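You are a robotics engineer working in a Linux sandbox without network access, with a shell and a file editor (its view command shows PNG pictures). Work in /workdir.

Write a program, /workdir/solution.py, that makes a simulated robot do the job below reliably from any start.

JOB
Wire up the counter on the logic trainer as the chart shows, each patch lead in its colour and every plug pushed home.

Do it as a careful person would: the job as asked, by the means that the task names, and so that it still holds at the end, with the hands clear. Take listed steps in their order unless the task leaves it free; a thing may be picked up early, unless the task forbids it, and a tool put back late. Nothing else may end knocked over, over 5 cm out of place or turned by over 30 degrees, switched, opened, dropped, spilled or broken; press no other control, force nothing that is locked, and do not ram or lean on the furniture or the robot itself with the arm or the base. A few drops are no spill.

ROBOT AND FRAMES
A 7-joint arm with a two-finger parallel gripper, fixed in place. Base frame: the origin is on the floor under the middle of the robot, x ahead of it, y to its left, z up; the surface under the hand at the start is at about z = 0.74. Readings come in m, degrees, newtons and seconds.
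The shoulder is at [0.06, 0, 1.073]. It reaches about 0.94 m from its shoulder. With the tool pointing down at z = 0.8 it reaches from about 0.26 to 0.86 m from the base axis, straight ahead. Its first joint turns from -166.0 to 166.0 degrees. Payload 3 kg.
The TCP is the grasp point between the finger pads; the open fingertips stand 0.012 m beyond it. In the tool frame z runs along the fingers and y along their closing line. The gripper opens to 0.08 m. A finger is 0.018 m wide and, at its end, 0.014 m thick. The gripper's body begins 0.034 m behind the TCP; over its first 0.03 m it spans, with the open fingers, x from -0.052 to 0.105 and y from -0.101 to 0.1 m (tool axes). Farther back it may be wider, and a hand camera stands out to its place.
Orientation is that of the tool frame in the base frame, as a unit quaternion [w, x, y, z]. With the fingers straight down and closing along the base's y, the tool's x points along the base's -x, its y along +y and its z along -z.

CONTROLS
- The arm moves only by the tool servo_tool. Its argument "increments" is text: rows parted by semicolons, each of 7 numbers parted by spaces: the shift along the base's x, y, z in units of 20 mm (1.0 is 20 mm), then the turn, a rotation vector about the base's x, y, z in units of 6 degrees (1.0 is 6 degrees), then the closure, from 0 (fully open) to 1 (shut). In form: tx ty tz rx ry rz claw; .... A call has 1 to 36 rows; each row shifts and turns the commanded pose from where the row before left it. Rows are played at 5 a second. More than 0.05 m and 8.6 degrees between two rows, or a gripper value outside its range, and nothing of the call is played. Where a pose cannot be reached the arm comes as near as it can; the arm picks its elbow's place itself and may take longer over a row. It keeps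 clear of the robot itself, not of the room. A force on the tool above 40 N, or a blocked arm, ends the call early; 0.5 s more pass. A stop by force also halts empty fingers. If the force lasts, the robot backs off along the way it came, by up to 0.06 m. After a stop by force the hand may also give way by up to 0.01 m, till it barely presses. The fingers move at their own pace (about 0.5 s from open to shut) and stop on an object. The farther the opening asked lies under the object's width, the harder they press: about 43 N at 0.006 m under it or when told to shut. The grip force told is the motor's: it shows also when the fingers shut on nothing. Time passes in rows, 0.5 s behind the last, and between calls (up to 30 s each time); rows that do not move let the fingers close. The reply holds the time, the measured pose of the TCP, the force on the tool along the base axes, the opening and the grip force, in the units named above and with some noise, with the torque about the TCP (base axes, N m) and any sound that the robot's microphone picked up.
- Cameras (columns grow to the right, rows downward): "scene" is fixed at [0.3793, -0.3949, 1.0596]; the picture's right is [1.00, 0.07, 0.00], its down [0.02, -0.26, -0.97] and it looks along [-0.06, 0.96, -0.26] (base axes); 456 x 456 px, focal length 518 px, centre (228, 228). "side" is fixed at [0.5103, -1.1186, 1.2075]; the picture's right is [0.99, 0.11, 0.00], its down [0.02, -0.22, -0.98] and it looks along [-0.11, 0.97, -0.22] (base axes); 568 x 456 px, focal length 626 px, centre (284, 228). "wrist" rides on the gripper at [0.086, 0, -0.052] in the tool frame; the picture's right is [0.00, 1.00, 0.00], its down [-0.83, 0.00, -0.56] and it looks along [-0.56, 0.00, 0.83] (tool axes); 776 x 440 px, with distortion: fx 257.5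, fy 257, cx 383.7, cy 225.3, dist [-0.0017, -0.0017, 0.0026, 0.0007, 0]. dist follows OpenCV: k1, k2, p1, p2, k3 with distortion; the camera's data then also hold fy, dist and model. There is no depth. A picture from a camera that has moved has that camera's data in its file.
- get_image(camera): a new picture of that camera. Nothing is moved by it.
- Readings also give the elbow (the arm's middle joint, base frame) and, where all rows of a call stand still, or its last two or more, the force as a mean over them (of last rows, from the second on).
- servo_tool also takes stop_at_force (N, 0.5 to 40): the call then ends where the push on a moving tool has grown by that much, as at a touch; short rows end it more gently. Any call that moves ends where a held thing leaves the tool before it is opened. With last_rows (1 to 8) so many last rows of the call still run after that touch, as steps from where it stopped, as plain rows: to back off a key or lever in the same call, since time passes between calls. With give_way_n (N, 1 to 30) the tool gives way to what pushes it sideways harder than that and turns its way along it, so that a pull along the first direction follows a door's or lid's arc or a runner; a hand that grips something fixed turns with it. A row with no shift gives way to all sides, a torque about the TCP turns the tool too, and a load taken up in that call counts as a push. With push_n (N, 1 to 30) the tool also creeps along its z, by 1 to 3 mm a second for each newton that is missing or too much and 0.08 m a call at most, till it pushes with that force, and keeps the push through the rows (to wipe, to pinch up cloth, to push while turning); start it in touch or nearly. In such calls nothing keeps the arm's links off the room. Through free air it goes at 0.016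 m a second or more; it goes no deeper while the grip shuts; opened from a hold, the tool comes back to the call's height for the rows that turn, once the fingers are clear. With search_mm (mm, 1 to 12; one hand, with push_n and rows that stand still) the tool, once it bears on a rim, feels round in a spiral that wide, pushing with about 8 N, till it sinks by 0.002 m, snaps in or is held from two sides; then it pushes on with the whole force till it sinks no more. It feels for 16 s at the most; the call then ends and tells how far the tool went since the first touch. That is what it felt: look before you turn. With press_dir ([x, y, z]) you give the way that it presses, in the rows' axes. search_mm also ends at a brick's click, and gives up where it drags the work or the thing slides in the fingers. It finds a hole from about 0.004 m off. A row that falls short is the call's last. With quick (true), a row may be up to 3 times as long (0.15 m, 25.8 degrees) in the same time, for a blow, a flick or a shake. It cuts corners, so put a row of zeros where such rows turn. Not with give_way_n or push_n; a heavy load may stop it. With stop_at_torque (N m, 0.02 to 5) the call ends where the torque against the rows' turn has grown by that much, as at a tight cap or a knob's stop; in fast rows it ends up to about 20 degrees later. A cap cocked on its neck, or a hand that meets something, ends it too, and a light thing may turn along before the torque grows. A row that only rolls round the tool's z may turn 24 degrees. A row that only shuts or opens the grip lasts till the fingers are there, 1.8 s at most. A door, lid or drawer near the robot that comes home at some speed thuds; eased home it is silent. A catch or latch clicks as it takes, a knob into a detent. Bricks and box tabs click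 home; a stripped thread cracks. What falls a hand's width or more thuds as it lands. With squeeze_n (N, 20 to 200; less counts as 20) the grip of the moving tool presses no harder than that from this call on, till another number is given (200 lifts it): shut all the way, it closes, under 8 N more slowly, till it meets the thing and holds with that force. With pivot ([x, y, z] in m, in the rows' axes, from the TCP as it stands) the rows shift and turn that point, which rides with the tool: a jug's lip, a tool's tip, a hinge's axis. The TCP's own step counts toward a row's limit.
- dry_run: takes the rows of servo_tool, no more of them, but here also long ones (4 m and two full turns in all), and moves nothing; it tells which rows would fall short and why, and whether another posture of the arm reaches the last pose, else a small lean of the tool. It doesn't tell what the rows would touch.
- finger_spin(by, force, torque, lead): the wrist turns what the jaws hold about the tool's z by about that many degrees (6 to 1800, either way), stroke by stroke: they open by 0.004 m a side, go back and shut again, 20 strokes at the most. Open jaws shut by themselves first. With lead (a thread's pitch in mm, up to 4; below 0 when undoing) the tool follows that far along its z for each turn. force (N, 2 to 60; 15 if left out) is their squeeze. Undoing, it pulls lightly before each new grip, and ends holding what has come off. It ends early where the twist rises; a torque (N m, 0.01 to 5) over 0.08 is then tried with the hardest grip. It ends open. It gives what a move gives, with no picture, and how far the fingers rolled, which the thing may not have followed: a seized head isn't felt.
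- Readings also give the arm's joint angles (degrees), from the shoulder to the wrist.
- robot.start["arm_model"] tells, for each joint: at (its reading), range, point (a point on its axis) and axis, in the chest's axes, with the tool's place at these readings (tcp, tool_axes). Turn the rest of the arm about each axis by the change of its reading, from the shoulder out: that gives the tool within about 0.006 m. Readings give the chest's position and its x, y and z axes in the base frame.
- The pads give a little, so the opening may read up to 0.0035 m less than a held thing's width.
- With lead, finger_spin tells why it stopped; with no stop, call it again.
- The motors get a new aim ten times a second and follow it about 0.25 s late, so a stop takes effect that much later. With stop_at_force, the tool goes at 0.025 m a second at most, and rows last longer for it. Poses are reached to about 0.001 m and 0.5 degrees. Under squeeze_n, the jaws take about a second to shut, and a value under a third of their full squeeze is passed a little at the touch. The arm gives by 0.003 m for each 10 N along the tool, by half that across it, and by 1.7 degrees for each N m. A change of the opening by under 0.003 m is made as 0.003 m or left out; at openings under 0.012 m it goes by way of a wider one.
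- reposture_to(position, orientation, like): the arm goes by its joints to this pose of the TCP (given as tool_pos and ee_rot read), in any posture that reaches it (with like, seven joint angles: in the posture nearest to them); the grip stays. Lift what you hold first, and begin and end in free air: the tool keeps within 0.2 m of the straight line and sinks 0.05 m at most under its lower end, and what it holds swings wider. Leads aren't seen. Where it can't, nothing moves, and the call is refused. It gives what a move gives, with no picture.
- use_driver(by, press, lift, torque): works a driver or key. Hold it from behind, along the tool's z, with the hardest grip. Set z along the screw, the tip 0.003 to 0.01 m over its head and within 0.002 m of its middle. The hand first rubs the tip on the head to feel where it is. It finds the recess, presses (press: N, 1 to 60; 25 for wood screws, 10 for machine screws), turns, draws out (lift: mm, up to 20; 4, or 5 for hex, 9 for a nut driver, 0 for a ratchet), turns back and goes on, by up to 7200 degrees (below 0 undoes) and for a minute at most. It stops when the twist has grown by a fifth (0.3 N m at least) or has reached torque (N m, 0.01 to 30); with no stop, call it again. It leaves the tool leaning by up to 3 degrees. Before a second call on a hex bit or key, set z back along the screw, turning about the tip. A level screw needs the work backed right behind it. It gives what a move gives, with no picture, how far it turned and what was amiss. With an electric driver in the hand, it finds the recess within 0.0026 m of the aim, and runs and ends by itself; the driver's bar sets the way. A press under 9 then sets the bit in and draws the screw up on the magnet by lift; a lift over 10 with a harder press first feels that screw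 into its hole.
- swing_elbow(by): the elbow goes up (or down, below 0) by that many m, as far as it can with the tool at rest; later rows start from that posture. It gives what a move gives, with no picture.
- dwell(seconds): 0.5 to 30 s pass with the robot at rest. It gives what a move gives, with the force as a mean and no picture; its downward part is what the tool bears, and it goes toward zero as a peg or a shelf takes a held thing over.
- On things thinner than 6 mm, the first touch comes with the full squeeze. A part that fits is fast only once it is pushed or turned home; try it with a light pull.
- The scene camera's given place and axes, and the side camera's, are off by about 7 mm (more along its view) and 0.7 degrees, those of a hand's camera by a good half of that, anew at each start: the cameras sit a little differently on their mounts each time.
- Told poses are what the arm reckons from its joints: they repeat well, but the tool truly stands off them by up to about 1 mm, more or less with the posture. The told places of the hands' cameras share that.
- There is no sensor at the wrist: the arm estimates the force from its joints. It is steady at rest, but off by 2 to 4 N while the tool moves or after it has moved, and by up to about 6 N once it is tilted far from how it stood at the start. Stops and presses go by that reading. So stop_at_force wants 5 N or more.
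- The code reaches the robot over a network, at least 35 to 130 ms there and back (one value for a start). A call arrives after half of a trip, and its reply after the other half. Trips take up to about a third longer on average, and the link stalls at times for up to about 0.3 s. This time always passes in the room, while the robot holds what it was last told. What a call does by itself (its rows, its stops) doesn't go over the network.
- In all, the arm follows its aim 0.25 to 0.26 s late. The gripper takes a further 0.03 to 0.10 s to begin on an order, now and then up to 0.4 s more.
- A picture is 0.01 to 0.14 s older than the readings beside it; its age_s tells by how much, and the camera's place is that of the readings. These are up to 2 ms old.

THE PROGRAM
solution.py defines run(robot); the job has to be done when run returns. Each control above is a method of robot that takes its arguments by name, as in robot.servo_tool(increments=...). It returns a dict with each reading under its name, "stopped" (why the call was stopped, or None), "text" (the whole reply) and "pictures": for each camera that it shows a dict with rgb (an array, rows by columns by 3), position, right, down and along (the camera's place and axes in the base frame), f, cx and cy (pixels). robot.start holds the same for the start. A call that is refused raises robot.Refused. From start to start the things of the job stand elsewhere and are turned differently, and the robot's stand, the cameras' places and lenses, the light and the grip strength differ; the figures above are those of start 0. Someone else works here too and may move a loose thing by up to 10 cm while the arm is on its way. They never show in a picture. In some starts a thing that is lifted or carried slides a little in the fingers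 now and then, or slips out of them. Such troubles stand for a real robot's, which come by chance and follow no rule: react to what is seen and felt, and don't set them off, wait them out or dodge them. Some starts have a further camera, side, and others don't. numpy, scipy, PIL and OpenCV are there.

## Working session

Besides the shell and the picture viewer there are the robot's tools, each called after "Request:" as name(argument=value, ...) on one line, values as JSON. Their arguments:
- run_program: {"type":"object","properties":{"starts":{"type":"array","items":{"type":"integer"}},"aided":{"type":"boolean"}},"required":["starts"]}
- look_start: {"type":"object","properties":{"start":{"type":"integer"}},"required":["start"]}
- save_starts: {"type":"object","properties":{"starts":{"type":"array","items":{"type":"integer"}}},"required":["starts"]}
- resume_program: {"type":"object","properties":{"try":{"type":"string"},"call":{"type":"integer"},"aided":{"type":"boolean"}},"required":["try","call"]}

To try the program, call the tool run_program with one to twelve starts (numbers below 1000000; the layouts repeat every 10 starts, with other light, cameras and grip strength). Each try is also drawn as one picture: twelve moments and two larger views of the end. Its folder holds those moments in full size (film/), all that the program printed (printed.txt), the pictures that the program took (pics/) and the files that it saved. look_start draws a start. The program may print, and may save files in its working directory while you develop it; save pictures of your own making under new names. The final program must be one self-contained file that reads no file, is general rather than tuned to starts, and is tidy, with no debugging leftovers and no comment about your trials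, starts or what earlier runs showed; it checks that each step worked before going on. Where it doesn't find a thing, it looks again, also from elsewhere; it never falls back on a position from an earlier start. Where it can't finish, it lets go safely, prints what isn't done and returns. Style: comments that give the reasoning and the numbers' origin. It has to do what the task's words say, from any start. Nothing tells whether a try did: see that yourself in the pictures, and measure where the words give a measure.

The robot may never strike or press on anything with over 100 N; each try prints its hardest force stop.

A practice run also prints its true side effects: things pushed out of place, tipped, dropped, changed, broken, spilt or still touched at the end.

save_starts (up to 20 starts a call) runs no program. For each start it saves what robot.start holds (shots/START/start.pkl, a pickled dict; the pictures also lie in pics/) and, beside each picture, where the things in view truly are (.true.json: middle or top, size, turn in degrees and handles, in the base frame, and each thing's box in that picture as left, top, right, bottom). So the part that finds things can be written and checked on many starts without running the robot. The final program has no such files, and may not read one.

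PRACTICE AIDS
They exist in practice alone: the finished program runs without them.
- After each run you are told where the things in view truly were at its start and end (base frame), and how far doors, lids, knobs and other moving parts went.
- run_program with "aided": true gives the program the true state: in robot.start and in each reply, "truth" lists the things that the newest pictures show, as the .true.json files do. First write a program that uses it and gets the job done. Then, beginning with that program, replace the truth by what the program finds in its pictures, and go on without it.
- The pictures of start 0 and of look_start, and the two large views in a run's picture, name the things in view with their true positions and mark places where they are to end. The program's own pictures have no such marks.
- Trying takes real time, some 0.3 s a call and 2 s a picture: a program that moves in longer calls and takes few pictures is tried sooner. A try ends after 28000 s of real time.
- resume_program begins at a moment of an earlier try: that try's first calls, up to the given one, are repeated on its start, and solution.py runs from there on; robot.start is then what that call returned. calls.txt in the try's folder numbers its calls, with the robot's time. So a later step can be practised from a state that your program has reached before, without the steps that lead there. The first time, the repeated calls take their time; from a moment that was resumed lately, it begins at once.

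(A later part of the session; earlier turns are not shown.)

```bash
cd /workdir && ls -la . src dev && cat build.sh && cat src/a_base.py src/b_cal.py
```

```text
.:
total 92
drwxr-xr-x 10 agent agent  4096 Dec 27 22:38 .
drwxr-xr-x 22 root  root   4096 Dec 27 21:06 ..
drwxr-xr-x  2 agent agent  4096 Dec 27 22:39 __pycache__
-rwxr-xr-x  1 agent agent   354 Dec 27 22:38 build.sh
drwxr-xr-x  2 agent agent  4096 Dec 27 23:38 dev
drwxr-xr-x  2 agent agent  4096 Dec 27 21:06 pics
drwxr-xr-x 25 agent agent  4096 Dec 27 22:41 runs
drwxr-xr-x 22 agent agent  4096 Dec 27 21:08 shots
-rw-r--r--  1 agent agent 48798 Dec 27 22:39 solution.py
drwxr-xr-x  2 agent agent  4096 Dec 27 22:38 src
drwxr-xr-x  3 agent agent  4096 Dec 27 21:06 start0
drwxr-xr-x  2 agent agent  4096 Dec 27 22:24 view

dev:
total 140
drwxr-xr-x  2 agent agent 4096 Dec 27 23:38 .
drwxr-xr-x 10 agent agent 4096 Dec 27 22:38 ..
-rw-r--r--  1 agent agent 3035 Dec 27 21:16 ba.py
-rw-r--r--  1 agent agent 2166 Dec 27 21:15 base.py
-rw-r--r--  1 agent agent 1272 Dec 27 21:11 cam.py
-rw-r--r--  1 agent agent 1195 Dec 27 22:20 data.py
-rw-r--r--  1 agent agent  882 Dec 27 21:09 e1.py
-rw-r--r--  1 agent agent  860 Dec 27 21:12 e2.py
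-rw-r--r--  1 agent agent  549 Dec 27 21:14 e3.py
-rw-r--r--  1 agent agent  797 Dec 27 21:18 e4.py
-rw-r--r--  1 agent agent  633 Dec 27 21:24 e5.py
-rw-r--r--  1 agent agent 2942 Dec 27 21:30 e6.py
-rw-r--r--  1 agent agent 2491 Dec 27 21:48 e7.py
-rw-r--r--  1 agent agent 4293 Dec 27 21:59 e8.py
-rw-r--r--  1 agent agent 2445 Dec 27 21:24 exp.py
-rw-r--r--  1 agent agent 2020 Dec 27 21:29 lay.py
-rw-r--r--  1 agent agent  651 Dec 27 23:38 lg.py
-rw-r--r--  1 agent agent  277 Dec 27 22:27 lib.py
-rw-r--r--  1 agent agent 4266 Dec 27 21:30 m1.py
-rw-r--r--  1 agent agent  659 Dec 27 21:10 mont.py
-rw-r--r--  1 agent agent  304 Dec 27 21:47 t1.py
-rw-r--r--  1 agent agent  859 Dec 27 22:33 t10.py
-rw-r--r--  1 agent agent 1945 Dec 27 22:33 t11.py
-rw-r--r--  1 agent agent  613 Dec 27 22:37 t12.py
-rw-r--r--  1 agent agent  928 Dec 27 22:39 t13.py
-rw-r--r--  1 agent agent 1099 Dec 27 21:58 t2.py
-rw-r--r--  1 agent agent  495 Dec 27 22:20 t3.py
-rw-r--r--  1 agent agent 1063 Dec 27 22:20 t4.py
-rw-r--r--  1 agent agent  862 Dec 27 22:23 t5.py
-rw-r--r--  1 agent agent 1111 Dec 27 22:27 t6.py
-rw-r--r--  1 agent agent  443 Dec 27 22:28 t7.py
-rw-r--r--  1 agent agent  592 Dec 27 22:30 t8.py
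-rw-r--r--  1 agent agent 1167 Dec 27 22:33 t9.py

src:
total 68
drwxr-xr-x  2 agent agent  4096 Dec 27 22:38 .
drwxr-xr-x 10 agent agent  4096 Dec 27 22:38 ..
-rw-r--r--  1 agent agent 12254 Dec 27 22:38 a_base.py
-rw-r--r--  1 agent agent  1683 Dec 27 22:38 b_cal.py
-rw-r--r--  1 agent agent  1583 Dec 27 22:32 c_see.py
-rw-r--r--  1 agent agent  9301 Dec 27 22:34 d_fit.py
-rw-r--r--  1 agent agent  6352 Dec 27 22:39 e_bench.py
-rw-r--r--  1 agent agent 15129 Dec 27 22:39 f_job.py
-rw-r--r--  1 agent agent  2496 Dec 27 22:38 x_dbg.py
#!/bin/bash
# build.sh [final]
cd /workdir/src
if [ "$1" = final ]; then cat [a-w]_*.py | grep -v '#D$' | cat -s | python3 -c "
import sys,re
s=sys.stdin.read()
s=re.sub(r'\n+(?=(def |class ))','\n\n\n',s)
print(s.rstrip())" > ../solution.py; else cat [a-w]_*.py x_dbg.py > ../solution.py; fi
python3 -m py_compile ../solution.py && wc -l ../solution.py
import itertools

import cv2
import numpy as np
from scipy.optimize import least_squares
from scipy.spatial.transform import Rotation
from scipy.stats import theilslopes

# Lengths are in mm and angles in degrees. Once the trainer is found, all places are in its frame:
# origin in the middle of the panel, x to the right, y towards the chart, z up from the panel's face.
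UP = np.array([0.0, 0.0, 1.0])

# The trainer, measured in calibrated pictures of its panel.
SOCKETS = {'SLOW': (-112, 45), 'FAST': (-112, 12), 'OUT': (-112, -55), 'CLK': (-58, 45),
           'CLEAR': (-58, -19), 'CARRY': (-58, -55), 'Q1': (-14, 45), 'Q2': (-14, 12),
           'Q4': (-14, -21), 'Q8': (-14, -55), '8': (32, -55), '4': (61, -55), '2': (90, -55),
           '1': (119, -55)}
SOCKETS = {name: np.array([x, y, 0.0]) for name, (x, y) in SOCKETS.items()}
BUTTON = np.array([-112.0, -35.0, 0.0])
HALF = np.array([140.0, 85.0])      # half the case's length and depth
TABLE = -34.0                       # the table top lies the case's height under the panel
SHOULDER = np.array([60.0, 0.0, 0.0])   # foot of the first joint's axis, base frame


class Trouble(Exception):
    """A step did not work; the caller looks again and starts the step over."""


def unit(v):
    return v / np.maximum(np.linalg.norm(v, axis=-1, keepdims=True), 1e-9)


def azimuth(v):
    return np.degrees(np.arctan2(v[1], v[0]))


def wrap(angle):
    return (angle + 180) % 360 - 180


def level(angle):
    """The level unit vector of that azimuth."""
    return np.array([np.cos(np.radians(angle)), np.sin(np.radians(angle)), 0.0])


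def turn(vector):
    """The rotation matrix of a rotation vector in degrees."""
    return Rotation.from_rotvec(vector, degrees=True).as_matrix()


def hand(side, lean=0.0):
    """Axes of a hand that points down, with its camera (+x) at the azimuth side. A positive lean
    swings the fingers towards that azimuth, which lifts the camera."""
    x = level(side)
    y = np.cross(-UP, x)
    return turn(y * lean) @ np.column_stack([x, y, -UP])


def side_and_tilt(axes):
    """Splits the hand's axes into the azimuth of its camera and a tilt (a rotation vector)."""
    pivot = np.cross(-UP, axes[:, 2])
    tilt = unit(pivot) * np.degrees(np.arctan2(np.linalg.norm(pivot), -axes[2, 2]))
    return azimuth(turn(-tilt) @ axes[:, 0]), tilt


class Frame:
    """A level frame, given by its origin and its yaw in the base frame."""

    def __init__(self, origin=(0, 0, 0), yaw=0.0):
        self.origin, self.yaw, self.axes = np.array(origin, float), yaw, turn(UP * yaw)

    def to_base(self, points):
        return self.origin + points @ self.axes.T

    def from_base(self, points):
        return (points - self.origin) @ self.axes


class Arm:
    """Moves the tool, and tells its readings, in a frame of choice."""

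    def __init__(self, robot):
        self.robot, self.reading, self.frame = robot, robot.start, Frame()
        self.opening = 80.0
        self.heard = ''

    @property
    def place(self):
        return self.frame.from_base(np.array(self.reading['tool_pos']) * 1000)

    @property
    def axes(self):
        w, x, y, z = self.reading['ee_rot']
        return self.frame.axes.T @ Rotation.from_quat([x, y, z, w]).as_matrix()

    @property
    def force(self):
        return np.array(self.reading['ft_force']) @ self.frame.axes

    @property
    def width(self):
        return self.reading['width'] * 1000

    def bearing(self, place):
        """Azimuth of a place as seen from the shoulder, base frame."""
        return azimuth(self.frame.to_base(place) - SHOULDER)

    def wrist_angle(self, place, side, near=-45.0):
        """The last joint's angle with the elbow straight up. Its range is -209..119, so of the
        equal angles the one nearest to -45 is best; the elbow's swing bridges the 32 degree gap."""
        return near + wrap(self.bearing(place) - (side + self.frame.yaw + 180) - near)

    def play(self, steps, **options):
        """Plays (shift, rotation vector) steps; tells whether they all ran."""
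        rows = [' '.join(f'{v:.4f}' for v in (*(self.frame.axes @ shift / 20),
                                              *(self.frame.axes @ spin / 6), 1 - self.opening / 80))
                for shift, spin in steps]
        for first in range(0, len(rows), 36):
            self.reading = self.robot.servo_tool(increments=';'.join(rows[first:first + 36]), **options)
            self.heard += str(self.reading.get('heard') or '')
            if self.reading['stopped']:
                return False
        return True

    def follow(self, poses, speed=150.0, **options):
        """Goes through (place, axes) poses in straight lines, rolling the way the wrist allows."""
        place, axes = self.place, self.axes
        side, tilt = side_and_tilt(axes)
        wrist = self.wrist_angle(place, side, self.reading['joint angles'][6])
        steps = []
        for goal, goal_axes in poses:
            goal_side, goal_tilt = side_and_tilt(goal_axes)
            small = abs(wrap(goal_side - side)) < 20
            goal_wrist = self.wrist_angle(goal, goal_side, wrist if small else -45.0)
            roll = wrap(self.bearing(goal) - self.bearing(place)) - (goal_wrist - wrist)
            # A row lasts 0.2 s and may turn by 8.6 degrees.
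            count = int(max(np.linalg.norm(goal - place) / (0.2 * speed),
                            np.hypot(roll, np.linalg.norm(goal_tilt - tilt)) / 8)) + 1
            for share in np.arange(1, count + 1) / count:
                then = turn(tilt + (goal_tilt - tilt) * share) @ hand(side + roll * share)
                steps.append(((goal - place) / count,
                              Rotation.from_matrix(then @ axes.T).as_rotvec(degrees=True)))
                axes = then
            place, side, tilt, wrist = goal, goal_side, goal_tilt, goal_wrist
        return self.play(steps, **options)

    def move(self, place, axes=None, speed=150.0, **options):
        return self.follow([(np.array(place, float), self.axes if axes is None else axes)], speed, **options)

    def shift(self, by, speed=100.0, **options):
        """Shifts the commanded pose, which under a load lies ahead of the measured one."""
        count = int(np.linalg.norm(by) / (0.2 * speed)) + 1
        return self.play([(np.array(by) / count, np.zeros(3))] * count, **options)

    def grip(self, opening, **options):
        self.opening = opening
        self.shift(np.zeros(3), **options)

    def reposture(self, place, axes):
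        """Goes to a pose with the elbow straight up; rolling the tool in rows lets it wander."""
        x, y, z, w = Rotation.from_matrix(self.frame.axes @ axes).as_quat()
        like = [self.bearing(place), 10, 0, 120, 0, 50, self.wrist_angle(place, side_and_tilt(axes)[0])]
        try:
            self.reading = self.robot.reposture_to(position=(self.frame.to_base(place) / 1000).tolist(),
                                                   orientation=[w, x, y, z], like=[float(a) for a in like])
        except self.robot.Refused:
            self.move(place, axes)


class View:
    """A picture with its camera's pose in a frame. The mount is the camera's error on the hand:
    a shift and a rotation vector in the camera's own axes."""

    def __init__(self, picture, frame=Frame(), mount=np.zeros(6)):
        self.picture, self.rgb = picture, picture['rgb']
        left, _, right = np.linalg.svd([picture['right'], picture['down'], picture['along']])
        told = left @ right
        self.place = frame.from_base(np.array(picture['position']) * 1000 + mount[:3] @ told)
        self.axes = turn(mount[3:]) @ told @ frame.axes
        self.focal = np.array([picture['f'], picture.get('fy', picture['f'])])
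        self.centre = np.array([picture['cx'], picture['cy']])
        self.dist = np.array(picture.get('dist', np.zeros(5)), float)

    def project(self, points):
        seen = (points - self.place) @ self.axes.T
        flat = np.clip(seen[..., :2] / np.maximum(seen[..., 2:], 1e-3), -3, 3)
        x, y = flat[..., 0], flat[..., 1]
        k1, k2, p1, p2, _ = self.dist
        r2 = x * x + y * y
        gain = 1 + k1 * r2 + k2 * r2 * r2
        return np.stack([x * gain + 2 * p1 * x * y + p2 * (r2 + 2 * x * x),
                         y * gain + 2 * p2 * x * y + p1 * (r2 + 2 * y * y)], -1) * self.focal + self.centre

    def sample(self, image, points):
        """The image's values at a (rows, columns, 3) array of points; zero outside the picture."""
        return cv2.remap(image, self.project(points).astype(np.float32), None, cv2.INTER_LINEAR)


def grid(middle, count, step):
    """Level square grid of points, count steps to each side; x runs along the rows."""
    ticks = np.arange(-count, count + 1) * step
    return middle + np.stack([*np.meshgrid(ticks, ticks), np.zeros((len(ticks), len(ticks)))], -1)


def ring_scores(view, middle, count, step):
    """How well a socket's printed ring (6.2 mm in radius) fits at each point of a level grid."""
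    margin = int(9 / step)
    radius = np.linalg.norm(grid(np.zeros(3), margin, step), axis=-1)
    ring = -np.exp(-((radius - 6.2) / 1.2) ** 2).astype(np.float32)
    mask = ((radius > 3.6) & (radius < 8.8)).astype(np.float32)
    plan = view.sample(view.rgb.mean(2, dtype=np.float32), grid(middle, count + margin, step))
    scores = cv2.matchTemplate(plan, ring, cv2.TM_CCOEFF_NORMED, mask=mask)
    return np.where(np.abs(scores) <= 1, scores, 0)


def locate_ring(view, near, reach):
    """The middle of the socket ring within reach of a place, or None."""
    step = 0.25
    count = int(reach / step)
    scores = ring_scores(view, near, count, step)
    row, column = np.unravel_index(scores.argmax(), scores.shape)
    if scores[row, column] < 0.7 or not (0 < row < 2 * count and 0 < column < 2 * count):
        return None
    peak = [(a - c) / (2 * (a + c - 2 * b) - 1e-9) for a, b, c in
            (scores[row, column - 1:column + 2], scores[row - 1:row + 2, column])]
    return near + step * np.array([column - count + peak[0], row - count + peak[1], 0])


def spot_trainer(view, height):
    """Searches a picture for the pattern of the sockets; gives its mean fit and the panel's frame."""
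    middle = np.r_[view.place[:2] + view.axes[2, :2] * 250, height]
    reach, rim = 400, 135          # mm searched to each side; the farthest socket from the middle
    scores = cv2.dilate(np.maximum(ring_scores(view, middle, reach + rim, 1.0), 0) ** 2, np.ones((5, 5)))
    size = 2 * reach + 1
    pattern = np.array(list(SOCKETS.values()))
    best = (0.0, Frame())
    for yaw in np.arange(0, 360, 1.5):
        corners = np.round(pattern @ turn(UP * yaw).T).astype(int)[:, :2] + rim
        total = sum(scores[y:y + size, x:x + size] for x, y in corners)
        row, column = np.unravel_index(total.argmax(), total.shape)
        if total[row, column] / len(pattern) > best[0]:
            best = (total[row, column] / len(pattern), Frame(middle + [column - reach, row - reach, 0], wrap(yaw)))
    return best


def adjust(pictures, frame, mount, reaches):
    """Fits the panel's frame and the camera's mount to the socket rings in the pictures."""
    for reach in reaches:
        sightings = []
        for picture in pictures:
            view = View(picture, frame, mount)
            pairs = [(socket, locate_ring(view, socket, reach)) for socket in SOCKETS.values()]
            pairs = np.array([pair for pair in pairs if pair[1] is not None])
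            if len(pairs):
                sightings.append((picture, pairs[:, 0], view.project(pairs[:, 1])))
        if sum(len(sockets) for _, sockets, _ in sightings) < 5 * len(pictures):
            raise Trouble('too few sockets are seen')

        def errors(x):
            # The weak pull on the mount keeps it sane while there are few views.
            return np.concatenate([(View(picture, Frame(x[:3], x[3]), x[4:]).project(sockets) - pixels).ravel()
                                   for picture, sockets, pixels in sightings] + [x[4:] * [.1, .1, .1, .5, .5, .5]])

        x = least_squares(errors, np.r_[frame.origin, frame.yaw, mount], loss='soft_l1', f_scale=0.5).x
        frame, mount = Frame(x[:3], x[3]), x[4:]
    return frame, mount


def take(arm, mount=np.zeros(6)):
    return View(arm.robot.get_image(camera='wrist')['pictures']['wrist'], arm.frame, mount)


def find_trainer(arm):
    """Sets the arm's frame on the trainer's panel; gives the wrist camera's mount and the pictures."""
    height = 740 - TABLE
    picture, first = arm.robot.start['pictures']['wrist'], arm.bearing(arm.place)
    for swing in (0, -30, 30, -60, 60, None):
        # A glimpse of a few sockets is followed up from above, where a true find fits by over 0.4.
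        fit, frame = spot_trainer(View(picture), height)
        if fit > 0.12 and abs(wrap(frame.yaw + 90 - azimuth(frame.origin - SHOULDER))) < 75:
            arm.frame = frame
            arm.reposture(np.array([0, -60, 280]), hand(-90, 20))
            picture = take(arm).picture
            fit, arm.frame = spot_trainer(View(picture), height)
            if fit > 0.4:
                break
        arm.frame = Frame()
        if swing is None:
            raise Trouble('the trainer is not found')
        arm.reposture(SHOULDER + 450 * level(first + swing) + 1080 * UP, hand(first + swing + 180, 10))
        picture = take(arm).picture
    # Rolling the hand tells the camera's sideways error from the panel's place; leaning it and
    # changing the height tell the rest.
    pictures, mount = [picture], np.zeros(6)
    for place, side, lean in (((0, -50, 110), -90, 25), ((20, 10, 90), -130, 0),
                              ((-40, -10, 90), 0, 0), ((0, -80, 100), 90, 0)):
        arm.move(place, hand(side, lean))
        pictures.append(take(arm).picture)
    arm.frame, mount = adjust(pictures, arm.frame, mount, (10, 5, 2.5))
    return mount, pictures
```

```bash
cd /workdir && cat src/c_see.py src/d_fit.py
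```

```text
# Log colour ratios (red / green, blue / green) of the leads against the panel's white.
TINTS = {'red': (1.0, -0.1), 'yellow': (0.22, -0.95), 'green': (-0.53, -0.44), 'blue': (-0.43, 0.59)}
NEUTRAL = np.array([0.03, -0.02])


def ramp(value, low, high):
    return np.clip((value - low) / (high - low), 0, 1)


def shades(rgb, white):
    """For each pixel its two log colour ratios and its log brightness, against the panel's white."""
    smooth = (cv2.GaussianBlur(rgb.astype(np.float32), (0, 0), 0.7) + 6) / np.float32(white + 6)
    return np.log(np.dstack([smooth[..., ::2] / smooth[..., 1:2], smooth.mean(2)]))


def likeness(rgb, white, colour):
    """For each pixel, from 0 to 1, how much it looks like a lead of that colour."""
    shade = shades(rgb, white)
    tint, light = shade[..., :2], shade[..., 2]
    if colour in TINTS:
        hue = unit(np.array(TINTS[colour]))
        along, across = tint @ hue, np.abs(tint @ [hue[1], -hue[0]])
        # The mat has the green lead's hue at 0.21, a third of its strength.
        like = ramp(along, 0.27, 0.55) * ramp(across / np.maximum(along, 0.1), 0.6, 0.35)
    else:
        like = ramp(np.linalg.norm(cv2.GaussianBlur(tint, (0, 0), 0.7) - NEUTRAL, axis=2), 0.19, 0.07)
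        if colour == 'white':       # judged against its surroundings, as the hand's shadow halves the light
            around = np.log((cv2.medianBlur(rgb, 75) + 6.0).mean(2) / (white + 6).mean())
            like *= ramp(light - around, 0.03, 0.45)
        else:
            like *= ramp(light, -0.15, -0.7)
    return like.astype(np.float32)


# A plug along its axis, from its middle, measured in close pictures: the pin (radius 1.8) ends at
# 24.5, the barrel spans -14..10, and a cone tapers from there to the cord (radius 1.7) at -24.
TIP, FRONT, BACK, TAIL, BARREL = 24.5, 10.0, -14.0, -24.0, 5.8
# Marks on its outline: place along the axis, distance from it, and the face that bounds it there
# (0 the side, 1 and -1 the barrel's ends, 2 the tip).
BODY = np.array([(s, side * r, face) for side in (1, -1) for s, r, face in
                 [(s, BARREL, 0) for s in np.linspace(-12.5, 8.5, 7)]
                 + [(-17, 3.7, 0), (-20, 3.1, 0), (-23, 2.6, 0), (-27, 1.7, 0), (-31, 1.7, 0)]
                 + [(FRONT, r, 1) for r in (2.8, 3.5, 4.2, 4.9)] + [(BACK, r, -1) for r in (4.6, 5.1)]])
PIN = np.array([(s, r, 0) for s in (18.5, 20.5, 22.5) for r in (-1.7, 1.7)] + [(TIP, r, 2) for r in (-0.5, 0, 0.5)])
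FINGER_ROW = 300        # the fingers cover the wrist picture from about row 310 down


def in_case(points, margin=0.0):
    return (np.abs(points[..., :2]) < HALF + margin).all(-1) & (points[..., 2] < margin)


def in_sight(view, points):
    """Whether points are in the picture, above the fingers and not behind the trainer's case."""
    pixels = view.project(points)
    inside = ((pixels > 5) & (pixels < [view.rgb.shape[1] - 5, FINGER_ROW])).all(-1)
    ray = view.place - points
    at_panel = points + ray * (np.maximum(-points[..., 2:], 0) / ray[..., 2:])
    return inside & ~((points[..., 2] < 0) & (np.abs(at_panel[..., :2]) < HALF).all(-1))


def outline(view, marks, middles, axes, spread):
    """For each pose of a plug: places a little inside and outside of these marks on its outline as
    the camera sees it, and whether the barrel leaves them in sight."""
    middles, axes = middles[:, None], axes[:, None]
    s, r, face = marks.T[:, :, None]
    ray = middles + s * axes - view.place
    across = unit(np.cross(axes, ray))
    upward = np.cross(axes, across)                 # from the axis towards the camera
    lengthwise = np.cross(unit(ray), across)
    cos = (unit(ray) * axes).sum(-1, keepdims=True)
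    sin = np.sqrt(1 - cos ** 2)
    rim = np.sqrt(BARREL ** 2 - r ** 2)
    points = middles + s * axes + r * across + (np.abs(face) == 1) * face * np.sign(cos) * rim * upward
    points += (face == 2) * 2 * (lengthwise - axes)     # the tip is half a ball
    normals = unit(np.where(face == 0, r * across, face * rim * lengthwise + np.abs(cos) * r * across))
    step = normals * spread * (0.5 + 0.7 * np.linalg.norm(ray, axis=-1, keepdims=True) / view.focal[0])
    clear = (s >= BACK) | ((BACK - s) * sin > rim * np.abs(cos) + 0.5)
    return points - step, points + step, points - 0.7 * np.abs(r) * normals, clear[..., 0]


def plug_scores(views, likes, middles, axes, spread):
    """How well loose plugs at these poses fit the pictures, from 0 to 1."""
    total, count = 0.0, 0.0
    for view, like in zip(views, likes):
        inside, outside, core, weight = outline(view, BODY, middles, axes, spread)
        contrast = 0.7 * view.sample(like, inside) + 0.3 * view.sample(like, core) - view.sample(like, outside)
        # A cord can pass for one side of a barrel but not for both, so the weaker side counts most.
        left, right = np.split(contrast, 2, axis=1)
        both = 0.7 * np.minimum(left, right) + 0.3 * np.maximum(left, right)
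        seen = in_sight(view, middles)
        fit = (np.tile(both, 2) * weight).sum(1) / weight.shape[1]
        total, count = total + seen * np.sqrt(np.maximum(fit, 0) + 0.01), count + seen
    # It takes two pictures to fix a place, and a loose plug rests on the table or on the panel.
    ends = middles[:, None] + axes[:, None] * np.array([TIP, FRONT, BACK])[:, None]
    lowest = ends[..., 2] - np.linalg.norm(axes[:, :2], axis=1)[:, None] * [2, BARREL, BARREL]
    gap = (lowest - np.where((np.abs(ends[..., :2]) < HALF).all(-1), 0, TABLE)).min(1)
    return (total / np.maximum(count, 2)) ** 2 * (1 - 0.3 * ramp(gap, 3, 30)) * (1 - ramp(-gap, 1, 10))


def search(score, start, scatter, rounds, count=200):
    """Finds a maximum by drawing samples ever closer round the best ones; score also gets the
    outline's spread in pixels, which narrows as the samples do."""
    random = np.random.default_rng(0)
    mean, shape = np.array(start, float), np.diag(np.square(scatter))
    for spread in np.geomspace(2.5, 1.3, rounds):
        samples = random.multivariate_normal(mean, shape, count, method='cholesky')
        best = samples[np.argsort(score(samples, spread))[-count // 10:]]
        shape = 0.3 * shape + 0.7 * (best - mean).T @ (best - mean) / len(best)
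        mean = best.mean(0)
    return mean, score(mean[None], spread)[0]


class Plug:
    """A plug's middle, the direction of its pin and how well that fits the pictures."""

    def __init__(self, middle, axis, fit=0.0):
        self.middle, self.axis, self.fit = middle, unit(axis), fit

    def at(self, along):
        return self.middle + np.multiply.outer(along, self.axis)


def fit_plug(views, likes, guess, reach=3.0):
    """Refines a guess that is right to about reach mm and 15 degrees."""
    basis = np.linalg.svd(guess.axis[None])[2][1:]
    x, fit = search(lambda x, spread: plug_scores(views, likes, x[:, :3], unit(guess.axis + x[:, 3:] @ basis), spread),
                    [*guess.middle, 0, 0], [reach, reach, reach, 0.25, 0.25], 14)
    return Plug(x[:3], guess.axis + x[3:] @ basis, fit)


def find_plugs(views, likes, middle, reach):
    """All plugs of one colour within reach of a place, the best fitting first."""
    step = 2.0
    disc = cv2.getStructuringElement(cv2.MORPH_ELLIPSE, (5, 5)).astype(np.float32)
    seeds = []
    # A barrel is where all views show the colour over a disc wider than a cord.
    for height in np.arange(TABLE + BARREL, 25, 8):
        points = grid(np.r_[middle[:2], height], int(reach / step), step)
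        seen = np.array([in_sight(view, points) for view in views])
        colour = np.array([view.sample(like, points) for view, like in zip(views, likes)])
        common = np.where(seen, colour, 1).min(0) * (seen.sum(0) >= 2) * ~in_case(points)
        thick = cv2.filter2D(common.astype(np.float32), -1, disc / disc.sum())
        thick -= 0.7 * cv2.blur(common.astype(np.float32), (15, 15))
        peaks = (thick > 0.15) & (thick == cv2.dilate(thick, np.ones((7, 7))))
        seeds += zip(thick[peaks], points[peaks])
    directions = np.array([level(a) * np.cos(dip) - UP * np.sin(dip) for dip in np.radians([0, 25, 50, 80])
                           for a in np.arange(0, 360, 15)])
    guesses = []
    for _, seed in sorted(seeds, key=lambda seed: -seed[0])[:40]:
        axes = np.tile(directions, (3, 1))
        middles = seed + axes * np.repeat([-4, 2, 8], len(directions))[:, None]
        scores = plug_scores(views, likes, middles, axes, 2.5)
        for way in (1, -1):     # a barrel looks much alike from both ends, so both ways are tried
            best = np.argmax(scores - (way * axes @ axes[scores.argmax()] < 0))
            guesses.append(Plug(middles[best], axes[best], scores[best]))
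    fitted, tried = [], []
    for guess in sorted(guesses, key=lambda plug: -plug.fit):
        if len(tried) < 12 and not any(np.linalg.norm(guess.middle - other.middle) < 12
                                       and guess.axis @ other.axis > 0.7 for other in tried):
            tried.append(guess)
            fitted.append(fit_plug(views, likes, guess))
    plugs = []
    for plug in sorted(fitted, key=lambda plug: -plug.fit):
        if all(np.linalg.norm(plug.at(np.linspace(-20, 15, 8))[:, None] - other.at(np.linspace(-20, 15, 8)), axis=2).min(1).mean() > 9
               for other in plugs):
            plugs.append(plug)
    return plugs


def swing_of(plug):
    """How far a held plug's pin is swung from the fingers' direction towards the camera."""
    return np.degrees(np.arctan2(plug.axis[0], plug.axis[2]))


def fit_held(view, shade, like, place, axes, anchor, along, slide, swings):
    """The plug between the fingers, in the tool's frame. One picture does not tell its distance, so
    the plug's point at along is taken to lie on a line: through anchor, in the direction slide."""
    shift, aside, swing = (v.ravel() for v in np.meshgrid(np.arange(-9, 9.1, 0.5), [-1.4, -0.7, 0, 0.7, 1.4], swings))
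    directions = np.column_stack([np.sin(np.radians(swing)), 0 * swing, np.cos(np.radians(swing))])
    middles = anchor + np.outer(shift, slide) + np.outer(aside, [0, 1, 0]) - along * directions
    features = np.dstack([shade * np.float32([2, 2, 1]), like])
    scores = -0.05 * (shift / 9) ** 2
    # The hand shades the plug and the pin is bare metal, so any change of shade counts as an edge.
    for marks, by_colour in ((BODY[BODY[:, 0] > TAIL], 0.4), (PIN, 0.0)):
        inside, outside, _, clear = outline(view, marks, place + middles @ axes.T, directions @ axes.T, 0.9)
        change = view.sample(features, inside) - view.sample(features, outside)
        edge = (1 - by_colour) * np.tanh(np.linalg.norm(change[..., :3], axis=2) / 0.35) + by_colour * change[..., 3]
        scores = scores + (edge * clear * np.where(marks[:, 2] > 0, 2, 1)).sum(1) / 52
    best = scores.argmax()
    return Plug(middles[best], directions[best], scores[best])
```

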